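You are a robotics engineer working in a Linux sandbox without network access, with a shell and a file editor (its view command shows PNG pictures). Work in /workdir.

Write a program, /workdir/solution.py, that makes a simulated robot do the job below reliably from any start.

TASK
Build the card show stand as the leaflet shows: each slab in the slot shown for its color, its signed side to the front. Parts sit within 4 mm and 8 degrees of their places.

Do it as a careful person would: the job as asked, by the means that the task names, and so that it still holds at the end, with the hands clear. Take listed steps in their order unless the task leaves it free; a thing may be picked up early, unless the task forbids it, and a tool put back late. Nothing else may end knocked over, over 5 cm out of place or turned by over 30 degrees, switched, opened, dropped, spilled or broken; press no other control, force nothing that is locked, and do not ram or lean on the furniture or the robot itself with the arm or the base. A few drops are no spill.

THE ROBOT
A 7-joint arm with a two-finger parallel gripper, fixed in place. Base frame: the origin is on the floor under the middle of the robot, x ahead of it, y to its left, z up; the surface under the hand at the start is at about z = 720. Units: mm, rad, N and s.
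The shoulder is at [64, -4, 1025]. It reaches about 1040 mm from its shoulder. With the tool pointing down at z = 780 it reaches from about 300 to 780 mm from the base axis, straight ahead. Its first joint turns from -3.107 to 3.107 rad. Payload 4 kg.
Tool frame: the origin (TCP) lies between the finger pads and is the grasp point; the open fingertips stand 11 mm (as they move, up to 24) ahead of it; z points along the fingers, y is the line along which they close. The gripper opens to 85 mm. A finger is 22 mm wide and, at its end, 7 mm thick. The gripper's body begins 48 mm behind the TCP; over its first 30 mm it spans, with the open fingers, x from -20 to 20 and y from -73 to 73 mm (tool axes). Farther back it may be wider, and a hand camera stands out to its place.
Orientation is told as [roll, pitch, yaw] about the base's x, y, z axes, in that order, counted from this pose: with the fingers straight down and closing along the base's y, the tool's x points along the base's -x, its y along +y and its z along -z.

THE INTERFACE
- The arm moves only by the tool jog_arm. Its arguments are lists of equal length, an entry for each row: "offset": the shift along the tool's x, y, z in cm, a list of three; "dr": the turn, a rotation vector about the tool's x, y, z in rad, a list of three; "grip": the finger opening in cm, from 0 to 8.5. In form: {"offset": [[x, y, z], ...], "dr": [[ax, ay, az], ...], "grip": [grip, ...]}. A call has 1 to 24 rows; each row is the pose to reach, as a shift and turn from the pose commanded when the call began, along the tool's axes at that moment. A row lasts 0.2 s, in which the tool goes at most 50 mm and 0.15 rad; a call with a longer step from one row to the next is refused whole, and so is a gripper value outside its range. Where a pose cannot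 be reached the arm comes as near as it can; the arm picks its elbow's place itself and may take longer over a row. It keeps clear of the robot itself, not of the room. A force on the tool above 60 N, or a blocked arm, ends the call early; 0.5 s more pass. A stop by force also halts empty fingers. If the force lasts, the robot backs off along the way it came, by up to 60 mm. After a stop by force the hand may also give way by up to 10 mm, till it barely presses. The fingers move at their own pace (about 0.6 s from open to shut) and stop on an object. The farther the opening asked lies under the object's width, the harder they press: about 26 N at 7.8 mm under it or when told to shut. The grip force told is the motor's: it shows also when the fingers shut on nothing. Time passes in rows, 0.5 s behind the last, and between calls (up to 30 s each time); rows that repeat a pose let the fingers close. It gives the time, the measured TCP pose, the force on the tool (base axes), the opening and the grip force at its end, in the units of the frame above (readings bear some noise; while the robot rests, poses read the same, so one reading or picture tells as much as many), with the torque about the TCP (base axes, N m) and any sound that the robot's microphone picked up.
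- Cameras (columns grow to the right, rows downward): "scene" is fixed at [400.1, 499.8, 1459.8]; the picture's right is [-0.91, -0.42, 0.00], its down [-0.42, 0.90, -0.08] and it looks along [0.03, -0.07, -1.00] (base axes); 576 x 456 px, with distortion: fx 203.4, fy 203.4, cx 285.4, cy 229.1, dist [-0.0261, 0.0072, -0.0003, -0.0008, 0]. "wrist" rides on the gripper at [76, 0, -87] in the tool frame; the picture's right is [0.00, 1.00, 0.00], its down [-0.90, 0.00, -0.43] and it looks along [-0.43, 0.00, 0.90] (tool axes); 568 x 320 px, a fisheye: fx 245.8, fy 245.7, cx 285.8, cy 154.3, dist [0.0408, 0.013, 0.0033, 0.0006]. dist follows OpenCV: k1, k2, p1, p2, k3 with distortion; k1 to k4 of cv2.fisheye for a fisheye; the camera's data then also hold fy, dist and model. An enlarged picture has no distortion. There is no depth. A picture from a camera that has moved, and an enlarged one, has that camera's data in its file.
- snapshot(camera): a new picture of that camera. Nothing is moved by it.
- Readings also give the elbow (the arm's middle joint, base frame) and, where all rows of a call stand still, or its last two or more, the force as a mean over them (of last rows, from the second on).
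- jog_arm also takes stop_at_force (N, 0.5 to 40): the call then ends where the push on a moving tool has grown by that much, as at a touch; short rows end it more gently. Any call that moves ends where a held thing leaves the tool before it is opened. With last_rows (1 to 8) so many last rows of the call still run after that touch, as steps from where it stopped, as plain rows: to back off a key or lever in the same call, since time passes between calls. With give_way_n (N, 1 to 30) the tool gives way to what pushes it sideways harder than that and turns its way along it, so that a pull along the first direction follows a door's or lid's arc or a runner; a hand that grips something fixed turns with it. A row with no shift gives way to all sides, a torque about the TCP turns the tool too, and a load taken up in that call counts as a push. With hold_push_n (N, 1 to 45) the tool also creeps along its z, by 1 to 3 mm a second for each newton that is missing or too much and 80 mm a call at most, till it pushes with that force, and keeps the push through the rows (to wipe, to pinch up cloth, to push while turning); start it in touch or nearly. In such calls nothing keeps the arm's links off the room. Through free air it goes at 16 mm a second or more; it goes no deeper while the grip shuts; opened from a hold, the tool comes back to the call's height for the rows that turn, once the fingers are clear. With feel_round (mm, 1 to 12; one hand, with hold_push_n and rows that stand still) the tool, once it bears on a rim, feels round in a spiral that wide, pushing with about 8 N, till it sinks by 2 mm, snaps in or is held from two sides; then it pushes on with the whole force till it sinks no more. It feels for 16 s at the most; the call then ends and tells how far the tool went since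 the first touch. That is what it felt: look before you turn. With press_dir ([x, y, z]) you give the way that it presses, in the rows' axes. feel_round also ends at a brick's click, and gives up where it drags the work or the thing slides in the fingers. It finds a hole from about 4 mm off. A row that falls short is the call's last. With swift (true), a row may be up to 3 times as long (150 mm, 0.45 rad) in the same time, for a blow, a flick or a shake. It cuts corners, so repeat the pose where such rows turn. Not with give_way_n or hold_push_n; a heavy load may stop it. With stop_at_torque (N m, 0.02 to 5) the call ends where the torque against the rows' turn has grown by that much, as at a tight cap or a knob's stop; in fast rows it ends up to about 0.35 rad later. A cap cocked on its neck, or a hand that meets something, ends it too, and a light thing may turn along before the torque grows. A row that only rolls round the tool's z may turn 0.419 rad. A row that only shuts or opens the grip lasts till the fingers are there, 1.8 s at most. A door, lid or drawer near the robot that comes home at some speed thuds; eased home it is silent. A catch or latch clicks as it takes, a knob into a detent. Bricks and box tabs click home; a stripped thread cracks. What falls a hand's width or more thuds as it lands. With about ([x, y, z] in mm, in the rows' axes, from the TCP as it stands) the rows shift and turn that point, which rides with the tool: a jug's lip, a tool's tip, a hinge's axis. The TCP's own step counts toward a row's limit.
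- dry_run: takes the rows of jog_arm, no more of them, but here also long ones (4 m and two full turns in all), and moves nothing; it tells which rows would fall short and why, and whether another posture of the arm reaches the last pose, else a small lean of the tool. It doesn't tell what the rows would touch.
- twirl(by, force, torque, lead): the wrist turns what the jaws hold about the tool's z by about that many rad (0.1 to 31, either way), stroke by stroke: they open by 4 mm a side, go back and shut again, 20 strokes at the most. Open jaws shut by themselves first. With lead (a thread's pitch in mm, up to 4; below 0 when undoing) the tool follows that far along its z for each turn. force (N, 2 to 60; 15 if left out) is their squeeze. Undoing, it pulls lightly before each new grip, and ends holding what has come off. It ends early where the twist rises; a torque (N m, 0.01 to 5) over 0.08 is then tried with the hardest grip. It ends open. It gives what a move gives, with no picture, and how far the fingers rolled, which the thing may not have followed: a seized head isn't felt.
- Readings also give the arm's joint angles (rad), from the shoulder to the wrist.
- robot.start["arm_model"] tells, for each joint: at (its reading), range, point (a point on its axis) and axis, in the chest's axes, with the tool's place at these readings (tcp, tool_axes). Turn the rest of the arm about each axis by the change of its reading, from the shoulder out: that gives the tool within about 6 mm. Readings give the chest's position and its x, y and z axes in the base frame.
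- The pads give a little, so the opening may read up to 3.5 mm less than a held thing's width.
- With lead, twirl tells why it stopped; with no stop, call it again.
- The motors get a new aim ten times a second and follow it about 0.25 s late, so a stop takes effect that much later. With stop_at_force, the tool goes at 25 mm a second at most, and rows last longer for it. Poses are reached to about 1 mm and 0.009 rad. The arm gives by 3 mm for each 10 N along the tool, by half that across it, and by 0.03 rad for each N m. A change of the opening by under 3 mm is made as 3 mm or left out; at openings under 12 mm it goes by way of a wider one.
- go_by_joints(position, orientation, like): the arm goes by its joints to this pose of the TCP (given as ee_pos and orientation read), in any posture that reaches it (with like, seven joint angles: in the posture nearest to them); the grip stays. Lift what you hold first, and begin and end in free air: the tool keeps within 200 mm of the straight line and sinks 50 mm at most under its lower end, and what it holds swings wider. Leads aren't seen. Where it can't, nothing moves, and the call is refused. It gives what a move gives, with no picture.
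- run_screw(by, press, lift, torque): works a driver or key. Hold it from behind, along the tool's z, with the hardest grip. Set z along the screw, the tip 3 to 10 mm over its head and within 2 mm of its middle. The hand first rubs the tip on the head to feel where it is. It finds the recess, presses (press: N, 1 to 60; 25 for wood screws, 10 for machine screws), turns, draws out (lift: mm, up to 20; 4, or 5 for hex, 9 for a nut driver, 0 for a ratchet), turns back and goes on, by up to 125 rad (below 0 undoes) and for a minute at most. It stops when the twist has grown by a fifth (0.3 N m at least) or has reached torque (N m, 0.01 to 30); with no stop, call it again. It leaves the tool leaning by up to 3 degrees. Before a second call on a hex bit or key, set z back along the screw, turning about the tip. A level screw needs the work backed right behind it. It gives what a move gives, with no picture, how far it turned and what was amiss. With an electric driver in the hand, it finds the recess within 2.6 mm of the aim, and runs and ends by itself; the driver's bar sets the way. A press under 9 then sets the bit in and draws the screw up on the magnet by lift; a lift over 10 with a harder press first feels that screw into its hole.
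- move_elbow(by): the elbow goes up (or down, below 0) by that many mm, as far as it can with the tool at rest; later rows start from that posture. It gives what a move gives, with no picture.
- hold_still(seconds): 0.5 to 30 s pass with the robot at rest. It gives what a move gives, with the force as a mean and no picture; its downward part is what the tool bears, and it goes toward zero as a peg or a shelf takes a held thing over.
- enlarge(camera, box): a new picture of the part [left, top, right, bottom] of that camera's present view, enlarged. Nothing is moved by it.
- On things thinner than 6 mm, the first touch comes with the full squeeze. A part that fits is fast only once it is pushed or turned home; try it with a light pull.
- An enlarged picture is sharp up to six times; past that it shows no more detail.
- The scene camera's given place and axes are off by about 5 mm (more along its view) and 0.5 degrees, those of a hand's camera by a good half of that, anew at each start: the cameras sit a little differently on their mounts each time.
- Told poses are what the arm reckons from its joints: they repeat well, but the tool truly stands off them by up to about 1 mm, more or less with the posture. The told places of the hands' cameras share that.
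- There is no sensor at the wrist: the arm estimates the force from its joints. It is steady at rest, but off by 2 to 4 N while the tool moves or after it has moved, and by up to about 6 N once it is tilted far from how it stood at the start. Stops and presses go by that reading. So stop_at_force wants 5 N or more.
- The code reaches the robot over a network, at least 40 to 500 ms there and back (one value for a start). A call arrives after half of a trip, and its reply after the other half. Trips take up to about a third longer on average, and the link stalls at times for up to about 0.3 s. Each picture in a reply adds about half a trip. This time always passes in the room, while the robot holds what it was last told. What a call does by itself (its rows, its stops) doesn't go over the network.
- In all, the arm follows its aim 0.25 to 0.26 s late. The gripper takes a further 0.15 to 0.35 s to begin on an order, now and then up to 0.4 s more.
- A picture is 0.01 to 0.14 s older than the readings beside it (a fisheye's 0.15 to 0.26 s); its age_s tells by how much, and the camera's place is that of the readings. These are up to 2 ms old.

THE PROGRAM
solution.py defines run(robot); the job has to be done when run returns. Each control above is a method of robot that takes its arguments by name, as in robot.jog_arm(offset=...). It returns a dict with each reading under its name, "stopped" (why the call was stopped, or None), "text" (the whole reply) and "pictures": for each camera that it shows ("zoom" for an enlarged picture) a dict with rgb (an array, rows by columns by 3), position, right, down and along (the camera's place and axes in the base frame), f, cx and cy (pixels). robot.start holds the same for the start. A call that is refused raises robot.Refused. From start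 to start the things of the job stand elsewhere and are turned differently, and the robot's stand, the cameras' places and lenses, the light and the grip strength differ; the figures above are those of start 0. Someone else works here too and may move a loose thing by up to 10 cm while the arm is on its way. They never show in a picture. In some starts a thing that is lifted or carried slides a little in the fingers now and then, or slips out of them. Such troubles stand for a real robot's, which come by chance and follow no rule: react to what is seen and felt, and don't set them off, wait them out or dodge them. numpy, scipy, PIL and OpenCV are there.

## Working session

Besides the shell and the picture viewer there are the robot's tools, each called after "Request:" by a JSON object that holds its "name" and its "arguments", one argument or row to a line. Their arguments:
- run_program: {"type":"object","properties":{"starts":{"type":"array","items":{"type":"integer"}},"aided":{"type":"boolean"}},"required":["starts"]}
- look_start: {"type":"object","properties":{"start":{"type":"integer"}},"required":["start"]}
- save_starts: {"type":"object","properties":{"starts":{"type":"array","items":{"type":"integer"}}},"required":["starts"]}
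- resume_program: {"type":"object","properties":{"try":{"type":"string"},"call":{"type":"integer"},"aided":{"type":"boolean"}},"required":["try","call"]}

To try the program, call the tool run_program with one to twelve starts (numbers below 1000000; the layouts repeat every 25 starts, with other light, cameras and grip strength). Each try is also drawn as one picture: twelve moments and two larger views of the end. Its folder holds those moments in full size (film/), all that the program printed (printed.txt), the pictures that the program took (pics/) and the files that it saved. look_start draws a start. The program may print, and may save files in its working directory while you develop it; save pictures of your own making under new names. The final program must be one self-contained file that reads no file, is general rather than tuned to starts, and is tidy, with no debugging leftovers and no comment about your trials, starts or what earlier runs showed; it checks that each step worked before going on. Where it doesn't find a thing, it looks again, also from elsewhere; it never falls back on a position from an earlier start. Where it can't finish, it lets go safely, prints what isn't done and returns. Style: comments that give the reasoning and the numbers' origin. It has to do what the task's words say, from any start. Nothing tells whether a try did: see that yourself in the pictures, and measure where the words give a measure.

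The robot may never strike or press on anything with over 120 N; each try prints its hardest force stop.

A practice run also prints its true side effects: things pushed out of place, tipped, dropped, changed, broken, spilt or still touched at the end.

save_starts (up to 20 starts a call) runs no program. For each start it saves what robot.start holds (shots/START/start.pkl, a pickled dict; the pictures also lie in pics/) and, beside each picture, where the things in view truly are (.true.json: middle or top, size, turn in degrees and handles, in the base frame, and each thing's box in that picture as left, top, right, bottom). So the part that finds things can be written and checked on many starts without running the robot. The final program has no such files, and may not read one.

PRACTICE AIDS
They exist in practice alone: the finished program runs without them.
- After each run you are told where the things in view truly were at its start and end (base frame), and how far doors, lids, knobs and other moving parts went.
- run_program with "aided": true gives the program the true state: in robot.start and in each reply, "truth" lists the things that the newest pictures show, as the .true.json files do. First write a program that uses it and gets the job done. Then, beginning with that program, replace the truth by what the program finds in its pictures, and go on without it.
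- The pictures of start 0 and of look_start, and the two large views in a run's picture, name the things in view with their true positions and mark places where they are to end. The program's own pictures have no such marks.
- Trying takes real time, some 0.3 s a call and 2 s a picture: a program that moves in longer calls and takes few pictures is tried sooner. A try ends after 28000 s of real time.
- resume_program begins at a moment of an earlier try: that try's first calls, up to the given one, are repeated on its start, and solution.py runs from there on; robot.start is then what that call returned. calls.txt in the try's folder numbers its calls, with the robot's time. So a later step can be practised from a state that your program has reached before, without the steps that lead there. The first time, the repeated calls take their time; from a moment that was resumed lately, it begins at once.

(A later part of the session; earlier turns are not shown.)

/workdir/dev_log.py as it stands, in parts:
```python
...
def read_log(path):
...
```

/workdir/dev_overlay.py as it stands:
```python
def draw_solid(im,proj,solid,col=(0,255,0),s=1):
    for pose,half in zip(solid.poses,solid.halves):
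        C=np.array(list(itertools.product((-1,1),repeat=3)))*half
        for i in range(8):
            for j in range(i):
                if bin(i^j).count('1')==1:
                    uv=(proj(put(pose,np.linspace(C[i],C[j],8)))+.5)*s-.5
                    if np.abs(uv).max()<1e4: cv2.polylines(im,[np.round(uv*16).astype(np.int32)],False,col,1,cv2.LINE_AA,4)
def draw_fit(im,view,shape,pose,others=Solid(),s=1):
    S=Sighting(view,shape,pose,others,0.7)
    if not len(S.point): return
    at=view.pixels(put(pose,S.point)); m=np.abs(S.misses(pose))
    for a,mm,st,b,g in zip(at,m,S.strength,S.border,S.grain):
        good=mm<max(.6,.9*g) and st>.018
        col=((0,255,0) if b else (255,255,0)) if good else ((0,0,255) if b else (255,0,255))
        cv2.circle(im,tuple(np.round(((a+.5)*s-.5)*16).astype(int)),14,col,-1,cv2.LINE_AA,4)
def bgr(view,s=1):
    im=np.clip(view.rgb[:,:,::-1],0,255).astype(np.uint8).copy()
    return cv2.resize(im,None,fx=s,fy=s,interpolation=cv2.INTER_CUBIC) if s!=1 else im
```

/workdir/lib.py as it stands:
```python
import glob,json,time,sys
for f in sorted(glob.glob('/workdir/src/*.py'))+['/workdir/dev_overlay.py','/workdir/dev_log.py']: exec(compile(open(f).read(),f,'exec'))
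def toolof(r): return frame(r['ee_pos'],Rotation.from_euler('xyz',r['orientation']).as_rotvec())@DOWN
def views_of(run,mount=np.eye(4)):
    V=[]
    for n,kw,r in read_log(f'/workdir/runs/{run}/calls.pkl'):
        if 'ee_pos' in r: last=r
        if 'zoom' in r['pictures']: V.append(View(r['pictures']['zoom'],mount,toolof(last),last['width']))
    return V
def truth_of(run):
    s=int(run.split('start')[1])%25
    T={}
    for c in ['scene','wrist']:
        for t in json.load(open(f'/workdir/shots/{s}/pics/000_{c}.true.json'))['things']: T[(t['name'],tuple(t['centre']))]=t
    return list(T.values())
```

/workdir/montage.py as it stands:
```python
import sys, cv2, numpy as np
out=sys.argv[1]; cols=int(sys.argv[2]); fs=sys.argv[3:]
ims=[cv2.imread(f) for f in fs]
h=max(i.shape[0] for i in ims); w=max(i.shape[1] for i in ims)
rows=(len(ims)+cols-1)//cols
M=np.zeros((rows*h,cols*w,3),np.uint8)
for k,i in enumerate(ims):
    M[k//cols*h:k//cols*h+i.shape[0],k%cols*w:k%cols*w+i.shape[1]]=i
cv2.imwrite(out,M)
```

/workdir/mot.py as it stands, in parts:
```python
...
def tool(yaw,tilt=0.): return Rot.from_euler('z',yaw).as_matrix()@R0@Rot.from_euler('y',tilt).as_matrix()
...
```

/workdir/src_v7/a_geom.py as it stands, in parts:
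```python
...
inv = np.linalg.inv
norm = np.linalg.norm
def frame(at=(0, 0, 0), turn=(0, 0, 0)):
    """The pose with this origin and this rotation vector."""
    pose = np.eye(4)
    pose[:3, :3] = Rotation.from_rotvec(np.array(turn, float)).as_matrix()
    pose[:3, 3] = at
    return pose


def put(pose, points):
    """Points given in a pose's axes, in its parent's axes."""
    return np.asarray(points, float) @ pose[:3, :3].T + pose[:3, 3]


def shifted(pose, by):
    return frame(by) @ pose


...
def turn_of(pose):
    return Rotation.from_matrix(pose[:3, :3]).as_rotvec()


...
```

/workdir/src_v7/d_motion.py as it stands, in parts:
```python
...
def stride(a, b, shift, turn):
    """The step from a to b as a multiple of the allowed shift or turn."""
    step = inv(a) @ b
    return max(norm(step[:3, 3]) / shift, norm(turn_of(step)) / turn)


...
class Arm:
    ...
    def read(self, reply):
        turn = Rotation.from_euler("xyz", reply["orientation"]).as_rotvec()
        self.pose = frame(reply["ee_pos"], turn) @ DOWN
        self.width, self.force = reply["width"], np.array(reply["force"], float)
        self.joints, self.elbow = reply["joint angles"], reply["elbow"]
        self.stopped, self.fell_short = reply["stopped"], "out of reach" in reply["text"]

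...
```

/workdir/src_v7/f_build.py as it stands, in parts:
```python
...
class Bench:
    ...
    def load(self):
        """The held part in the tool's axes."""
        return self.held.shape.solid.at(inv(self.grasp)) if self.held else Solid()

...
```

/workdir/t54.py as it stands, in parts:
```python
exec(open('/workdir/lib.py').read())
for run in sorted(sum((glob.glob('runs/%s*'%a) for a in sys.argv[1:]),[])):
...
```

```bash
cd /workdir && cat > t55.py <<'EOF'
exec(open('/workdir/lib.py').read())
L=read_log(sys.argv[1]+'/calls.pkl')
for k in range(int(sys.argv[2]),int(sys.argv[3])):
    name,kw,rep=L[k]
    T=rep.get('truth')
    if 'ee_pos' in rep: tool=toolof(rep)
    if not T or 'ee_pos' not in rep: continue
    T=T['things'] if isinstance(T,dict) else T
    for t in T:
        c=put(inv(tool),np.array(t['centre'],float))
        if sys.argv[4] in t['name'] and norm(c)<100: print(k,name,np.round(rep['ee_pos']),np.round(rep['orientation'],2),np.round(c,1),t['size'],t.get('turn'), {k:v for k,v in t.items() if k not in ('name','centre','size','turn','box')})
EOF
python3 t55.py runs/033_start157 893 913 "slab" | cut -c1-250; python3 t55.py runs/033_start156 256 278 "post" | cut -c1-250;  python3 montage.py m.png 3 runs/033_start157/ov_863_see_joint.jpg runs/033_start157/ov_899_see_joint.jpg runs/033_start157/ov_905_see_joint.jpg runs/033_start156/ov_262_see_joint.jpg runs/033_start156/ov_265_see_joint.jpg runs/033_start156/ov_271_see_joint.jpg
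```

```text
893 jog_arm [703. 234. 850.] [ 0.02 -0.03 -0.69] [ 1.1 -0.1 55.9] [80.0, 6.0, 136.0] None {'yaw': 141.0, 'tilt': 0, 'foot_top_z': [726.0, 862.0]}
894 jog_arm [703. 234. 850.] [ 0.02 -0.03 -0.69] [ 1.1  0.3 55.9] [80.0, 6.0, 136.0] None {'yaw': 141.0, 'tilt': 1, 'foot_top_z': [726.0, 862.0]}
895 jog_arm [702. 234. 878.] [ 0.02 -0.03 -0.69] [ 0.7  0.5 56.4] [80.0, 6.0, 136.0] None {'yaw': 141.0, 'tilt': 1, 'foot_top_z': [754.0, 890.0]}
897 jog_arm [ 630.  267. 1018.] [ 0.06  0.08 -1.94] [ 1.9 -0.  55.9] [80.0, 6.0, 136.0] None {'yaw': 69.0, 'tilt': 7, 'foot_top_z': [891.0, 1035.0]}
898 jog_arm [ 544.  308. 1016.] [-0.12 -0.    2.54] [-1.  -0.4 62. ] [80.0, 6.0, 136.0] None {'yaw': -34.0, 'tilt': 7, 'foot_top_z': [887.0, 1024.0]}
901 jog_arm [ 542.  309. 1032.] [-0.12 -0.    2.53] [-1.  -0.5 62.1] [80.0, 6.0, 136.0] None {'yaw': -35.0, 'tilt': 7, 'foot_top_z': [902.0, 1038.0]}
903 jog_arm [546. 308. 910.] [-0.12 -0.    2.53] [-1.  -0.1 61.8] [80.0, 6.0, 136.0] None {'yaw': -35.0, 'tilt': 7, 'foot_top_z': [781.0, 917.0]}
903 jog_arm [546. 308. 910.] [-0.12 -0.    2.53] [  1.5 -68.4  50. ] [80.0, 6.0, 136.0] None {'yaw': -35.0, 'tilt': 0, 'foot_top_z': [801.0, 937.0]}
904 jog_arm [546. 308. 885.] [-0.12 -0.    2.53] [-0.8 -0.4 61.8] [80.0, 6.0, 136.0] None {'yaw': -35.0, 'tilt': 7, 'foot_top_z': [756.0, 892.0]}
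904 jog_arm [546. 308. 885.] [-0.12 -0.    2.53] [  0.7 -71.2  25.1] [80.0, 6.0, 136.0] None {'yaw': -35.0, 'tilt': 0, 'foot_top_z': [801.0, 937.0]}
906 jog_arm [547. 308. 877.] [-0.12 -0.    2.53] [-0.5 -0.5 62.6] [80.0, 6.0, 136.0] None {'yaw': -35.0, 'tilt': 7, 'foot_top_z': [747.0, 884.0]}
906 jog_arm [547. 308. 877.] [-0.12 -0.    2.53] [  0.1 -71.8  17. ] [80.0, 6.0, 136.0] None {'yaw': -35.0, 'tilt': 0, 'foot_top_z': [801.0, 937.0]}
907 jog_arm [545. 308. 875.] [-0.12 -0.    2.53] [-0.7 -1.  62.2] [80.0, 6.0, 136.0] None {'yaw': -35.0, 'tilt': 7, 'foot_top_z': [745.0, 882.0]}
907 jog_arm [545. 308. 875.] [-0.12 -0.    2.53] [  2.3 -72.9  14.6] [80.0, 6.0, 136.0] None {'yaw': -35.0, 'tilt': 0, 'foot_top_z': [801.0, 937.0]}
908 jog_arm [544. 309. 873.] [-0.12 -0.    2.53] [-0.4 -0.7 61.7] [80.0, 6.0, 136.0] None {'yaw': -35.0, 'tilt': 7, 'foot_top_z': [744.0, 880.0]}
908 jog_arm [544. 309. 873.] [-0.12 -0.    2.53] [  3.2 -73.3  13.2] [80.0, 6.0, 136.0] None {'yaw': -35.0, 'tilt': 0, 'foot_top_z': [801.0, 937.0]}
909 jog_arm [544. 309. 874.] [-0.12 -0.    2.53] [-0.4 -0.5 61.8] [80.0, 6.0, 136.0] None {'yaw': -35.0, 'tilt': 7, 'foot_top_z': [744.0, 881.0]}
909 jog_arm [544. 309. 874.] [-0.12 -0.    2.53] [  3.3 -73.   14.3] [80.0, 6.0, 136.0] None {'yaw': -35.0, 'tilt': 0, 'foot_top_z': [801.0, 937.0]}
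910 jog_arm [544. 309. 873.] [-0.12 -0.    2.53] [-0.5 -0.1 62.2] [80.0, 6.0, 136.0] None {'yaw': -35.0, 'tilt': 7, 'foot_top_z': [743.0, 880.0]}
910 jog_arm [544. 309. 873.] [-0.12 -0.    2.53] [  3.1 -72.8  12.6] [80.0, 6.0, 136.0] None {'yaw': -35.0, 'tilt': 0, 'foot_top_z': [801.0, 937.0]}
911 jog_arm [544. 308. 878.] [-0.12 -0.    2.53] [-1.2 -0.3 61.8] [80.0, 6.0, 136.0] None {'yaw': -35.0, 'tilt': 7, 'foot_top_z': [748.0, 885.0]}
911 jog_arm [544. 308. 878.] [-0.12 -0.    2.53] [  2.8 -73.7  18.4] [80.0, 6.0, 136.0] None {'yaw': -35.0, 'tilt': 0, 'foot_top_z': [801.0, 937.0]}
256 jog_arm [255. 662. 779.] [ 0.   -0.2   2.59] [ 0.5  0.7 13.2] [20.0, 20.0, 83.0] None {'yaw': -32.0, 'tilt': 0, 'foot_top_z': [725.0, 808.0]}
257 jog_arm [255. 660. 778.] [ 0.   -0.2   2.59] [-0.2 -0.4 12.6] [20.0, 20.0, 83.0] None {'yaw': -32.0, 'tilt': 0, 'foot_top_z': [725.0, 808.0]}
258 jog_arm [255. 660. 778.] [ 0.   -0.2   2.59] [-0.5 -0.3 11.5] [20.0, 20.0, 83.0] None {'yaw': -32.0, 'tilt': 0, 'foot_top_z': [725.0, 808.0]}
259 jog_arm [256. 660. 807.] [ 0.   -0.2   2.59] [-0.7 -0.2 12. ] [20.0, 20.0, 83.0] None {'yaw': -32.0, 'tilt': 0, 'foot_top_z': [753.0, 836.0]}
261 jog_arm [365. 395. 852.] [ 0.  -0.2 -2.3] [-0.   0.6 11.9] [20.0, 20.0, 83.0] None {'yaw': 48.0, 'tilt': 0, 'foot_top_z': [798.0, 881.0]}
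261 jog_arm [365. 395. 852.] [ 0.  -0.2 -2.3] [-48.    0.   59.6] [20.0, 20.0, 148.0] None {'yaw': 49.0, 'tilt': 0, 'foot_top_z': [729.0, 877.0]}
263 jog_arm [365. 395. 832.] [ 0.  -0.2 -2.3] [ 0.5 -0.2 11.9] [20.0, 20.0, 83.0] None {'yaw': 48.0, 'tilt': 0, 'foot_top_z': [778.0, 862.0]}
263 jog_arm [365. 395. 832.] [ 0.  -0.2 -2.3] [-52.2   0.1  40.2] [20.0, 20.0, 148.0] None {'yaw': 49.0, 'tilt': 0, 'foot_top_z': [729.0, 877.0]}
264 jog_arm [366. 395. 806.] [-0.   -0.21 -2.3 ] [ 0.4 -0.4 12.4] [20.0, 20.0, 83.0] None {'yaw': 48.0, 'tilt': 0, 'foot_top_z': [753.0, 836.0]}
264 jog_arm [366. 395. 806.] [-0.   -0.21 -2.3 ] [-57.6  -0.2  15.3] [20.0, 20.0, 148.0] None {'yaw': 49.0, 'tilt': 0, 'foot_top_z': [729.0, 877.0]}
267 jog_arm [367. 396. 839.] [ 0.  -0.2 -2.3] [-0.1  0.1 12. ] [20.0, 20.0, 83.0] None {'yaw': 48.0, 'tilt': 0, 'foot_top_z': [785.0, 868.0]}
267 jog_arm [367. 396. 839.] [ 0.  -0.2 -2.3] [-52.   -0.5  47.2] [20.0, 20.0, 148.0] None {'yaw': 49.0, 'tilt': 0, 'foot_top_z': [729.0, 877.0]}
269 jog_arm [367. 396. 834.] [ 0.  -0.2 -2.3] [-0.3 -0.  12.3] [20.0, 20.0, 83.0] None {'yaw': 48.0, 'tilt': 0, 'foot_top_z': [781.0, 864.0]}
269 jog_arm [367. 396. 834.] [ 0.  -0.2 -2.3] [-53.3  -0.6  42.7] [20.0, 20.0, 148.0] None {'yaw': 49.0, 'tilt': 0, 'foot_top_z': [729.0, 877.0]}
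270 jog_arm [366. 396. 808.] [ 0.   -0.21 -2.3 ] [ 0.6 -0.  11.6] [20.0, 20.0, 83.0] None {'yaw': 48.0, 'tilt': 0, 'foot_top_z': [755.0, 838.0]}
270 jog_arm [366. 396. 808.] [ 0.   -0.21 -2.3 ] [-58.2   0.   17.8] [20.0, 20.0, 148.0] None {'yaw': 49.0, 'tilt': 0, 'foot_top_z': [729.0, 877.0]}
272 jog_arm [367. 396. 802.] [-0.   -0.21 -2.3 ] [ 0.3 -0.2 11.7] [20.0, 20.0, 83.0] None {'yaw': 48.0, 'tilt': 0, 'foot_top_z': [748.0, 831.0]}
272 jog_arm [367. 396. 802.] [-0.   -0.21 -2.3 ] [-59.9  -0.2  11. ] [20.0, 20.0, 148.0] None {'yaw': 49.0, 'tilt': 0, 'foot_top_z': [729.0, 877.0]}
273 jog_arm [367. 397. 801.] [ 0.  -0.2 -2.3] [ 0.1  0.3 11.6] [20.0, 20.0, 83.0] None {'yaw': 48.0, 'tilt': 0, 'foot_top_z': [748.0, 831.0]}
273 jog_arm [367. 397. 801.] [ 0.  -0.2 -2.3] [-60.8  -0.4  10.9] [20.0, 20.0, 148.0] None {'yaw': 49.0, 'tilt': 0, 'foot_top_z': [729.0, 877.0]}
274 jog_arm [367. 397. 795.] [ 0.   -0.21 -2.3 ] [ 0.3 -0.1 12.3] [20.0, 20.0, 83.0] None {'yaw': 48.0, 'tilt': 0, 'foot_top_z': [742.0, 825.0]}
274 jog_arm [367. 397. 795.] [ 0.   -0.21 -2.3 ] [-61.4  -0.1   4.8] [20.0, 20.0, 148.0] None {'yaw': 49.0, 'tilt': 0, 'foot_top_z': [729.0, 877.0]}
275 jog_arm [369. 398. 810.] [ 0.  -0.2 -2.3] [ 0.2  0.3 12.4] [20.0, 20.0, 83.0] None {'yaw': 48.0, 'tilt': 0, 'foot_top_z': [757.0, 840.0]}
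275 jog_arm [369. 398. 810.] [ 0.  -0.2 -2.3] [-61.   -1.2  20. ] [20.0, 20.0, 148.0] None {'yaw': 49.0, 'tilt': 0, 'foot_top_z': [729.0, 877.0]}
277 jog_arm [368. 397. 802.] [ 0.  -0.2 -2.3] [-0.3 -0.2 11.7] [20.0, 20.0, 83.0] None {'yaw': 48.0, 'tilt': 0, 'foot_top_z': [749.0, 832.0]}
277 jog_arm [368. 397. 802.] [ 0.  -0.2 -2.3] [-61.   -0.8  12. ] [20.0, 20.0, 148.0] None {'yaw': 49.0, 'tilt': 0, 'foot_top_z': [729.0, 877.0]}
```

View /workdir/m.png

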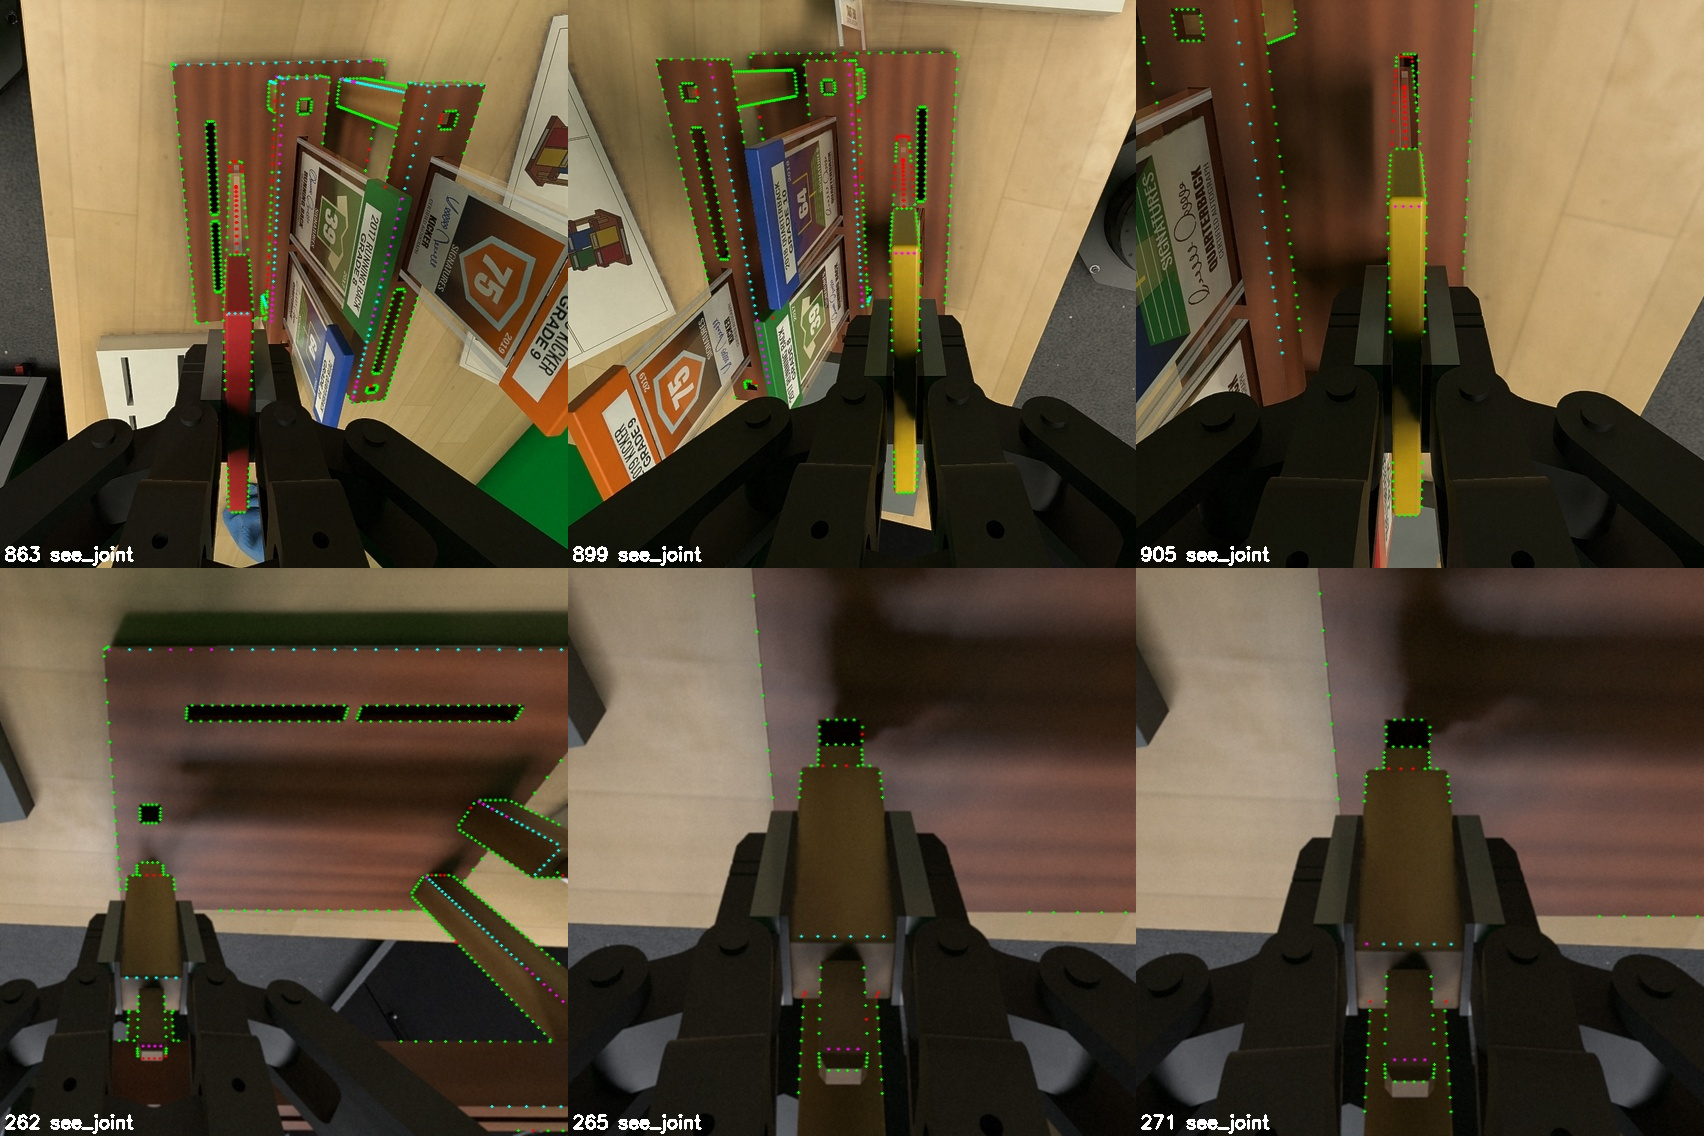

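```bash
cd /workdir && cat > t56.py <<'EOF'
exec(open('/workdir/lib.py').read())
L=read_log(sys.argv[1]+'/calls.pkl')
base=None
for k in range(0,int(sys.argv[3])):
    name,kw,rep=L[k]
    T=rep.get('truth')
    if 'ee_pos' in rep: tool=toolof(rep)
    if not T: continue
    T=T['things'] if isinstance(T,dict) else T
    for t in T:
        if 'base' in t['name']: base=t
    if k<int(sys.argv[2]) or 'ee_pos' not in rep or not rep['stopped']: continue
    B=frame(base['centre'],Z*np.radians(base['yaw']))
    for t in T:
        c=put(inv(tool),np.array(t['centre'],float))
        if sys.argv[4] in t['name'] and norm(c[:2])<30: print(k,'centre in base',np.round(put(inv(B),np.array(t['centre'],float)),1),'tcp',np.round(put(inv(B),tool[:3,3]),1),'toolz',np.round(tool[:3,2]@B[:3,:3],3),'toolx',np.round(tool[:3,0]@B[:3,:3],3),t['yaw']-base['yaw'],t['tilt'],t['foot_top_z'],rep['force'])
print(base)
EOF
python3 t56.py runs/033_start157 893 960 "slab" | cut -c1-250; python3 t56.py runs/033_start157 1280 1292 "slab" | cut -c1-250; python3 t56.py runs/033_start156 256 430 "post" | cut -c1-250; python3 t55.py runs/033_start156 424 432 post | cut -c1-200
```

```text
910 centre in base [ 39.7 -66.1  79. ] tcp [ 40.5 -73.8 140.7] toolz [-0.    0.12 -0.99] toolx [ 1.   -0.01 -0.01] -1.0 7 [743.0, 880.0] [-0.2, -0.6, 2.2]
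917 centre in base [ 39.2 -65.2  79. ] tcp [ 40.3 -73.5 140.6] toolz [-0.    0.12 -0.99] toolx [ 1.   -0.01 -0.01] -1.0 7 [743.0, 880.0] [0.5, -3.2, 0.9]
924 centre in base [ 41.1 -66.3  79. ] tcp [ 42.  -74.7 140.7] toolz [-0.    0.13 -0.99] toolx [ 1.   -0.01 -0.  ] 0.0 7 [743.0, 880.0] [0.7, -1.6, 0.9]
931 centre in base [ 38.9 -66.6  79. ] tcp [ 39.8 -74.9 140.5] toolz [-0.    0.13 -0.99] toolx [ 1.   -0.01 -0.01] 0.0 7 [743.0, 880.0] [1.4, -1.3, 1.4]
936 centre in base [ 40.6 -65.5  79. ] tcp [ 41.9 -73.9 140.5] toolz [-0.    0.13 -0.99] toolx [ 1.   -0.01 -0.01] 0.0 7 [743.0, 880.0] [2.4, -3.1, 1.9]
943 centre in base [ 40.3 -66.9  79. ] tcp [ 41.  -75.3 140.5] toolz [-0.01  0.13 -0.99] toolx [ 1.   -0.01 -0.01] 0.0 7 [742.0, 880.0] [0.2, -1.0, 1.5]
950 centre in base [ 42.  -65.8  79. ] tcp [ 42.7 -74.  140.5] toolz [-0.    0.13 -0.99] toolx [ 1.   -0.01 -0.01] 0.0 7 [742.0, 880.0] [-1.0, -0.1, 1.5]
957 centre in base [ 37.8 -65.   79. ] tcp [ 39.  -74.1 140.4] toolz [-0.    0.13 -0.99] toolx [ 1.   -0.01 -0.01] 0.0 7 [742.0, 880.0] [0.5, -1.7, 2.1]
{'name': 'display base', 'centre': [552.0, 393.0, 732.0], 'size': [250.0, 170.0, 24.0], 'yaw': -34.0, 'tilt': 0, 'foot_top_z': [720.0, 744.0]}
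1283 centre in base [ 40.9 -67.7  76. ] tcp [ 42.7 -77.6 138.6] toolz [-0.28  0.14 -0.95] toolx [ 0.96  0.03 -0.28] -1.0 9 [739.0, 877.0] [2.0, -0.9, -0.7]
{'name': 'display base', 'centre': [552.0, 394.0, 732.0], 'size': [250.0, 170.0, 24.0], 'yaw': -34.0, 'tilt': 0, 'foot_top_z': [720.0, 744.0]}
274 centre in base [103.4   0.2  51. ] tcp [103.3  -2.   63.1] toolz [-0.    0.2  -0.98] toolx [ 0.01 -0.98 -0.2 ] -90.0 0 [742.0, 825.0] [0.8, -0.1, 0.8]
281 centre in base [103.4   0.2  52. ] tcp [103.2  -2.2  63.6] toolz [-0.    0.2  -0.98] toolx [ 0.01 -0.98 -0.2 ] -90.0 0 [742.0, 825.0] [-0.1, -0.5, 1.9]
285 centre in base [104.1  -0.5  53. ] tcp [103.7  -2.8  64.9] toolz [-0.    0.2  -0.98] toolx [ 0.01 -0.98 -0.2 ] -90.0 0 [743.0, 827.0] [-1.2, 0.9, 1.7]
292 centre in base [102.    0.3  52. ] tcp [102.3  -2.2  63.9] toolz [-0.    0.2  -0.98] toolx [ 0.01 -0.98 -0.2 ] -90.0 0 [743.0, 826.0] [-1.6, -0.7, 2.9]
297 centre in base [103.3  -1.2  53. ] tcp [103.2  -3.   65.3] toolz [-0.    0.2  -0.98] toolx [ 0.01 -0.98 -0.2 ] -90.0 0 [744.0, 827.0] [0.1, 0.0, 2.0]
304 centre in base [103.3  -1.2  53. ] tcp [103.   -3.7  65.3] toolz [-0.    0.2  -0.98] toolx [ 0.01 -0.98 -0.2 ] -90.0 0 [744.0, 827.0] [0.7, 0.7, 2.5]
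311 centre in base [104.7  -1.2  53. ] tcp [104.2  -3.6  65.3] toolz [-0.    0.2  -0.98] toolx [ 0.01 -0.98 -0.2 ] -90.0 0 [744.0, 827.0] [0.0, 0.3, 1.7]
318 centre in base [100.5  -1.   54. ] tcp [100.8  -2.8  65.4] toolz [-0.    0.2  -0.98] toolx [ 0.01 -0.98 -0.2 ] -90.0 0 [744.0, 827.0] [1.4, 0.8, 1.6]
332 centre in base [102.6  -1.8  53. ] tcp [102.5  -3.7  65.3] toolz [-0.    0.19 -0.98] toolx [ 0.01 -0.98 -0.19] -90.0 0 [744.0, 827.0] [0.2, 0.7, 2.2]
339 centre in base [103.3  -1.2  53. ] tcp [103.5  -3.9  65.2] toolz [-0.    0.19 -0.98] toolx [ 0.01 -0.98 -0.19] -90.0 0 [744.0, 827.0] [0.4, 0.0, 2.9]
346 centre in base [104.1  -0.5  54. ] tcp [104.6  -2.9  65.5] toolz [-0.    0.19 -0.98] toolx [ 0.01 -0.98 -0.19] -90.0 0 [744.0, 827.0] [-0.5, 1.6, 1.9]
353 centre in base [101.9  -1.1  53. ] tcp [101.5  -3.3  65.2] toolz [-0.    0.19 -0.98] toolx [ 0.01 -0.98 -0.19] -90.0 0 [744.0, 827.0] [0.9, 1.5, 2.0]
360 centre in base [102.7   1.   52. ] tcp [102.5  -1.8  63.8] toolz [-0.    0.19 -0.98] toolx [ 0.01 -0.98 -0.19] -90.0 0 [742.0, 825.0] [0.3, 0.9, -0.5]
367 centre in base [102.6  -1.8  53. ] tcp [102.8  -4.2  65.2] toolz [-0.    0.19 -0.98] toolx [ 0.01 -0.98 -0.19] -90.0 0 [744.0, 827.0] [0.5, 0.2, 1.6]
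374 centre in base [104.7  -1.2  53. ] tcp [104.5  -3.4  65.3] toolz [-0.    0.19 -0.98] toolx [ 0.01 -0.98 -0.19] -90.0 0 [744.0, 827.0] [0.6, 1.3, 1.0]
381 centre in base [101.9  -1.1  53. ] tcp [101.7  -3.3  65.2] toolz [-0.    0.19 -0.98] toolx [ 0.01 -0.98 -0.19] -90.0 0 [744.0, 827.0] [0.0, 1.4, 2.6]
{'name': 'display base', 'centre': [442.0, 326.0, 732.0], 'size': [250.0, 170.0, 24.0], 'yaw': 138.0, 'tilt': 0, 'foot_top_z': [720.0, 744.0]}
424 jog_arm [368. 396. 800.] [ 0.  -0.2 -2.3] [ 0.2 -0.1 12.6] [20.0, 20.0, 83.0] None {'yaw': 49.0, 'tilt': 0, 'foot_top_z': [746.0, 829.0]}
424 jog_arm [368. 396. 800.] [ 0.  -0.2 -2.3] [-60.3  -1.3   9.8] [20.0, 20.0, 148.0] None {'yaw': 49.0, 'tilt': 0, 'foot_top_z': [729.0, 877.0]}
425 jog_arm [367. 397. 800.] [ 0.  -0.2 -2.3] [ 0.1 -0.2 12.6] [20.0, 20.0, 83.0] None {'yaw': 49.0, 'tilt': 0, 'foot_top_z': [747.0, 830.0]}
425 jog_arm [367. 397. 800.] [ 0.  -0.2 -2.3] [-60.5  -0.    9.9] [20.0, 20.0, 148.0] None {'yaw': 49.0, 'tilt': 0, 'foot_top_z': [729.0, 877.0]}
426 jog_arm [366. 396. 800.] [ 0.  -0.2 -2.3] [ 0.3  0.2 12.6] [20.0, 20.0, 83.0] None {'yaw': 48.0, 'tilt': 0, 'foot_top_z': [746.0, 829.0]}
426 jog_arm [366. 396. 800.] [ 0.  -0.2 -2.3] [-59.6  -0.3   9.7] [20.0, 20.0, 148.0] None {'yaw': 49.0, 'tilt': 0, 'foot_top_z': [729.0, 877.0]}
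427 jog_arm [368. 397. 800.] [ 0.  -0.2 -2.3] [ 0.3 -0.1 12.5] [20.0, 20.0, 83.0] None {'yaw': 48.0, 'tilt': 0, 'foot_top_z': [746.0, 829.0]}
427 jog_arm [368. 397. 800.] [ 0.  -0.2 -2.3] [-61.   -0.7   9.9] [20.0, 20.0, 148.0] None {'yaw': 49.0, 'tilt': 0, 'foot_top_z': [729.0, 877.0]}
428 jog_arm [367. 396. 783.] [ 0.  -0.2 -2.3] [-0.3 -0.2 12.3] [20.0, 20.0, 83.0] None {'yaw': 48.0, 'tilt': 0, 'foot_top_z': [729.0, 812.0]}
428 jog_arm [367. 396. 783.] [ 0.  -0.2 -2.3] [-63.7  -0.7  -7.3] [20.0, 20.0, 148.0] None {'yaw': 49.0, 'tilt': 0, 'foot_top_z': [729.0, 877.0]}
429 jog_arm [367. 396. 783.] [ 0.  -0.2 -2.3] [-0.2 -0.2 13.2] [20.0, 20.0, 83.0] None {'yaw': 48.0, 'tilt': 0, 'foot_top_z': [729.0, 812.0]}
429 jog_arm [367. 396. 783.] [ 0.  -0.2 -2.3] [-63.7  -0.7  -7.4] [20.0, 20.0, 148.0] None {'yaw': 49.0, 'tilt': 0, 'foot_top_z': [729.0, 877.0]}
430 jog_arm [367. 396. 851.] [ 0.  -0.2 -2.3] [13.  -0.1 80.1] [20.0, 20.0, 83.0] None {'yaw': 48.0, 'tilt': 0, 'foot_top_z': [729.0, 812.0]}
430 jog_arm [367. 396. 851.] [ 0.  -0.2 -2.3] [-50.5  -0.6  59.6] [20.0, 20.0, 148.0] None {'yaw': 49.0, 'tilt': 0, 'foot_top_z': [729.0, 877.0]}
```

```bash
cd /workdir && sed -i "s/or not rep\['stopped'\]: continue/or (not rep['stopped'] and len(sys.argv)<6): continue/" t56.py && python3 t56.py runs/033_start157 1284 1293 "slab" all | cut -c1-250; sed -n 60,120p dev_trace.py; grep -h "cut short" runs/033_start157/trace.txt | awk '{print $2, $(NF-3),$(NF-2),$(NF-1)}' | tr '\n' ';' | cut -c1-3000
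```

```text
1284 centre in base [ 38.1 -70.8  98. ] tcp [ 40.3 -79.7 160.8] toolz [-0.29  0.13 -0.95] toolx [ 0.96  0.02 -0.29] -1.0 8 [761.0, 899.0] [0.3, -1.4, 1.5]
1286 centre in base [ 45.  -64.9  83. ] tcp [ 46.7 -74.5 146.2] toolz [-0.29  0.13 -0.95] toolx [ 0.96  0.02 -0.29] -1.0 8 [746.0, 884.0] [-1.3, -1.4, 1.5]
1287 centre in base [ 42.2 -68.   82. ] tcp [ 44.2 -77.3 145.2] toolz [-0.29  0.13 -0.95] toolx [ 0.96  0.02 -0.29] -1.0 8 [745.0, 883.0] [-1.4, 0.0, 1.3]
1288 centre in base [ 41.4 -68.6  82. ] tcp [ 43.4 -77.6 145. ] toolz [-0.29  0.13 -0.95] toolx [ 0.96  0.02 -0.29] -1.0 8 [745.0, 883.0] [0.3, -0.6, 1.5]
1289 centre in base [ 40.9 -67.7  81. ] tcp [ 43.2 -76.3 143.8] toolz [-0.29  0.13 -0.95] toolx [ 0.96  0.02 -0.29] -1.0 8 [744.0, 882.0] [-1.0, -0.7, 2.3]
1290 centre in base [ 42.5 -66.6  70. ] tcp [ 44.6 -76.  132.9] toolz [-0.29  0.13 -0.95] toolx [ 0.96  0.03 -0.29] 0.0 8 [733.0, 871.0] [-0.4, -1.9, 5.8]
1291 centre in base [ 44.2 -65.5  68. ] tcp [ 44.8 -76.1 132.6] toolz [-0.29  0.13 -0.95] toolx [ 0.96  0.03 -0.29] 0.0 6 [732.0, 868.0] [-0.3, -1.5, 2.1]
1292 centre in base [ 44.4 -60.5  65. ] tcp [ 43.3 -66.4 150.2] toolz [-0.3   0.18 -0.94] toolx [ 0.95  0.05 -0.29] 0.0 3 [729.0, 865.0] [-0.9, -2.3, 0.9]
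{'name': 'display base', 'centre': [552.0, 394.0, 732.0], 'size': [250.0, 170.0, 24.0], 'yaw': -34.0, 'tilt': 0, 'foot_top_z': [720.0, 744.0]}
    if not r or _robot.n<3: _say('  can_go',r,_robot.lastreply['text'][:170],np.array(self.joints))
    return r
Arm.can_go=can_go
_wrap(Builder,'see_loose',lambda s,r,p,part,*a:part.name+' '+_rel(p['pose'],part.pose),True)
_wrap(Builder,'see_joint',lambda s,r,p,*a:'held %s stand %s'%(_rel(np.eye(4),p['grasp']@inv(s.grasp)),_rel(p['base'],s.base.pose)),True)
_wrap(Builder,'see_built',lambda s,r,p,part,*a:'%s %s'%(part.name,_rel(part.seat.pose(),r[0])),True)
_wrap(Builder,'pick',lambda s,r,p,part,*a:'%s w %.1f at %s tool z %s q %s'%(part.name,s.arm.width,np.round(put(s.grasp,fingertip(s.arm.width))),s.grasp[:3,2],np.array(posture(s.arm.pose))))
_wrap(Builder,'carry',lambda s,r,p,*a:'to %s roll %.2f/%.2f depth %.1f down %.2f q %s j %s'%('stand' if r.seat is s.held.seat else r.seat.carrier.name+'!',r.roll,r.last_roll,r.depth,-s.arm.pose[2,2],np.array(posture(s.arm.pose)),np.array(s.arm.joints)[[2,5,6]]))
_wrap(Builder,'insert',lambda s,r,p,pl,*a:'%s off %s F %s %s'%(r,np.round(put(inv(pl.pose(pl.depth))@s.arm.pose@inv(s.grasp),pl.shape.tip)-pl.shape.tip,1),s.arm.force,(s.arm.stopped or '')[:20]))
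_wrap(Builder,'push',lambda s,r,p,part,*a:'%s to %s F %s'%(part.name,s.arm.pose[:3,3],s.arm.force))
_wrap(Builder,'straighten',lambda s,r,p,part,*a:part.name)
_wrap(Builder,'set_down',lambda s,r,p,*a:'at %s'%s.arm.pose[:3,3])
_wrap(Builder,'inspect',lambda s,r,p,*a:' '.join('%s:%.0f'%(q.name[:3],1000*turn_of(q.offset())[0]) for q in s.parts[6:]))
for _n in ('release','deliver','recover'): _wrap(Builder,_n)
_hunt=hunt
def hunt(views,shape,*a):
    p,m=_hunt(views,shape,*a); _say('  hunt',shape.kind,shape.colour,None if p is None else (put(p,shape.middle),p[:3,2]),'%.2f'%m)
    if p is not None:
        ims=[bgr(v) for v in views[:12]]
        for im,v in zip(ims,views): draw_solid(im,v.pixels,shape.solid.at(p))
        cv2.imwrite('ov_%03d_hunt.jpg'%_robot.n,np.hstack([cv2.resize(im,(400,400),interpolation=cv2.INTER_AREA) for im in ims]))
    return p,m
_plan_grip=plan_grip
def plan_grip(part,*a):
    t=_time.process_time(); g=_plan_grip(part,*a)
    if g is None: _say('  no grip',part.name,'cpu %.0f'%(_time.process_time()-t),loud=True)
    elif _time.process_time()-t>4 or not upright(part.pose): _say('  plan',part.name,'open %.0f'%g.opening,g.approach,g.shifts,'down %.2f'%-(part.pose@g.grasp)[2,2],'cpu %.0f'%(_time.process_time()-t))
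    return g
_follow=Arm.follow
def follow(self,poses,rest=2,**o):
    ok=_follow(self,poses,rest,**o)
    if not ok: _say('  cut short',(self.stopped or '')[:60],'F',self.force,'w',self.width,_rel(poses[-1],self.pose),[l for l in _robot.last['text'].split('\n') if 'reach' in l or 'ound' in l])
    return ok
Arm.follow=follow
_run=run
def run(robot):
    global _robot
    _robot=Logged(robot); t=_time.time()
    try: _run(_robot)
    except Exception: _say(traceback.format_exc(),loud=True)
    _say('done, real %.0f s, cpu %.0f s'%(_time.time()-t,_time.process_time()),loud=True)

_re=Arm.raise_elbow
def raise_elbow(self):
    e,p=self.elbow,self.pose; _re(self)
    if e!=self.elbow and _robot.n<90: _say('  elbow',e[2],self.elbow[2],'%.0f'%elbow_for(self.aim)[0][2],_rel(p,self.pose),_rel(self.aim,self.pose),self.stopped)
Arm.raise_elbow=raise_elbow
_ut=Arm.untwist
def untwist(self,tip):
    j=np.array(self.joints); _ut(self,tip); _say('  untwist',j,'->',np.array(self.joints),self.stopped,loud=True)
Arm.untwist=untwist
#108 [-3 2 3];#115 [-4 3 6];#120 [4 2 3];#127 [2 2 4];#132 [4 2 3];#139 [1 2 4];#146 [2 2 5];#153 [1 1 5];#167 [3 3 4];#173 [3 3 5];#180 [3 3 4];#187 [3 3 5];#194 [3 3 5];#201 [2 3 5];#208 [3 3 2];#215 [3 3 3];#597 [-17 7 -3];#667 [-30 11 4];#871 [-17 -23 3];#910 [11 21 3];#917 9 21 3];#924 [16 24 0];#931 [17 21 1];#936 [16 21 1];#943 [16 20 2];#950 [17 21 -2];#957 [16 22 0];#971 [17 22 1];#978 [16 16 1];#984 [16 21 -2];#991 [16 21 -4];#998 [18 21 -1];#1004 [19 21 -2];#1011 [19 22 -2];#1018 [18 21 -2];#1036 [-12 -20 3];#1043 [-11 -21 3];#1050 [-14 -24 4];#1057 [-14 -24 4];#1064 [-15 -24 4];#1071 [-18 -22 4];#1078 [-18 -22 4];#1085 [-18 -22 4];#1099 [-18 -29 6];#1106 [-18 -24 8];#1112 [-16 -24 8];#1119 [-15 -23 8];#1126 [-19 -26 8];#1133 [-30 -26 10];#1140 [-28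 -29 9];#1147 [-33 -29 6];#1156 [38 -5 9];#1236 16 -29 -14];#1283 [29 38 -6];
```

```bash
cd /workdir && cat > t57.py <<'EOF'
exec(open('/workdir/lib.py').read())
def chain(run):
    out=[]; aim=None
    with open(f'{run}/calls.pkl','rb') as f:
        k=-1
        while True:
            try: n,kw,r=pickle.load(f)
            except EOFError: break
            k+=1
            if 'ee_pos' not in r: continue
            pose=toolof(r)
            if aim is None or n=='go_by_joints': aim=pose
            if n=='jog_arm':
                aim=aim@frame(np.array(kw['offset'][-1])*10,kw['dr'][-1])
                turning=norm(kw['dr'],axis=1).max()>0.004
                short='out of reach' in r['text']
                if r['stopped'] or stride(aim,pose,6.0,0.035)>(1 if short else 4):
                    aim=pose if turning else shifted(aim,(pose-aim)[:3,3])
                    out.append((k,'S',turning,(r['stopped'] or 'short')[:50]))
                elif 'stop_at_force' not in kw and len(kw['dr'])>3:
                    d=inv(aim)@pose; out.append((k,norm(d[:3,3]),1000*norm(turn_of(d)),turn_of(d)*1000))
    return out
if __name__=='__main__':
  for run in sys.argv[1:]:
    o=chain(run); seg=[]; txt=''
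    for e in o+[(9999,'S',True,'end')]:
        if e[1]=='S':
            if e[2]:
                if seg:
                    a=np.array([s[1:3] for s in seg]); txt+='n%d mm %.1f/%.1f mrad %.0f/%.0f/%.0f '%(len(a),np.median(a[:,0]),a[:,0].max(),np.median(a[:,1]),np.percentile(a[:,1],90),a[:,1].max())
                txt+='| #%d %s | '%(e[0],e[3][16:36]); seg=[]
        else: seg.append(e)
    print(run[5:],txt[:700])
EOF
python3 t57.py runs/026_start10[0-7] runs/033_start15[0-7]
```

```text
026_start100 n116 mm 1.1/2.6 mrad 5/8/9 | #9999  | 
026_start101 n102 mm 0.9/2.1 mrad 4/6/8 | #9999  | 
026_start102 n100 mm 0.7/1.7 mrad 4/6/8 | #9999  | 
026_start103 n105 mm 0.8/2.2 mrad 4/6/7 | #9999  | 
026_start104 n105 mm 0.7/1.5 mrad 4/6/8 | #9999  | 
026_start105 n109 mm 0.7/1.5 mrad 4/6/7 | #9999  | 
026_start106 n93 mm 0.6/1.8 mrad 4/6/7 | #9999  | 
026_start107 n114 mm 0.9/1.7 mrad 4/6/8 | #9999  | 
033_start150 n138 mm 0.9/2.2 mrad 4/6/8 | #596 : the held thing lef | n146 mm 0.7/1.9 mrad 4/6/8 | #9999  | 
033_start151 n191 mm 0.9/5.0 mrad 5/9/14 | #9999  | 
033_start152 n266 mm 1.1/6.2 mrad 5/9/13 | #9999  | 
033_start153 n156 mm 1.0/1.8 mrad 4/6/7 | #9999  | 
033_start154 n166 mm 0.7/1.8 mrad 4/6/9 | #9999  | 
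033_start155 n186 mm 1.9/5.4 mrad 7/11/14 | #9999  | 
033_start156 n163 mm 0.8/1.7 mrad 4/6/8 | #9999  | 
033_start157 n256 mm 2.8/19.8 mrad 14/35/40 | #9999  | 
```

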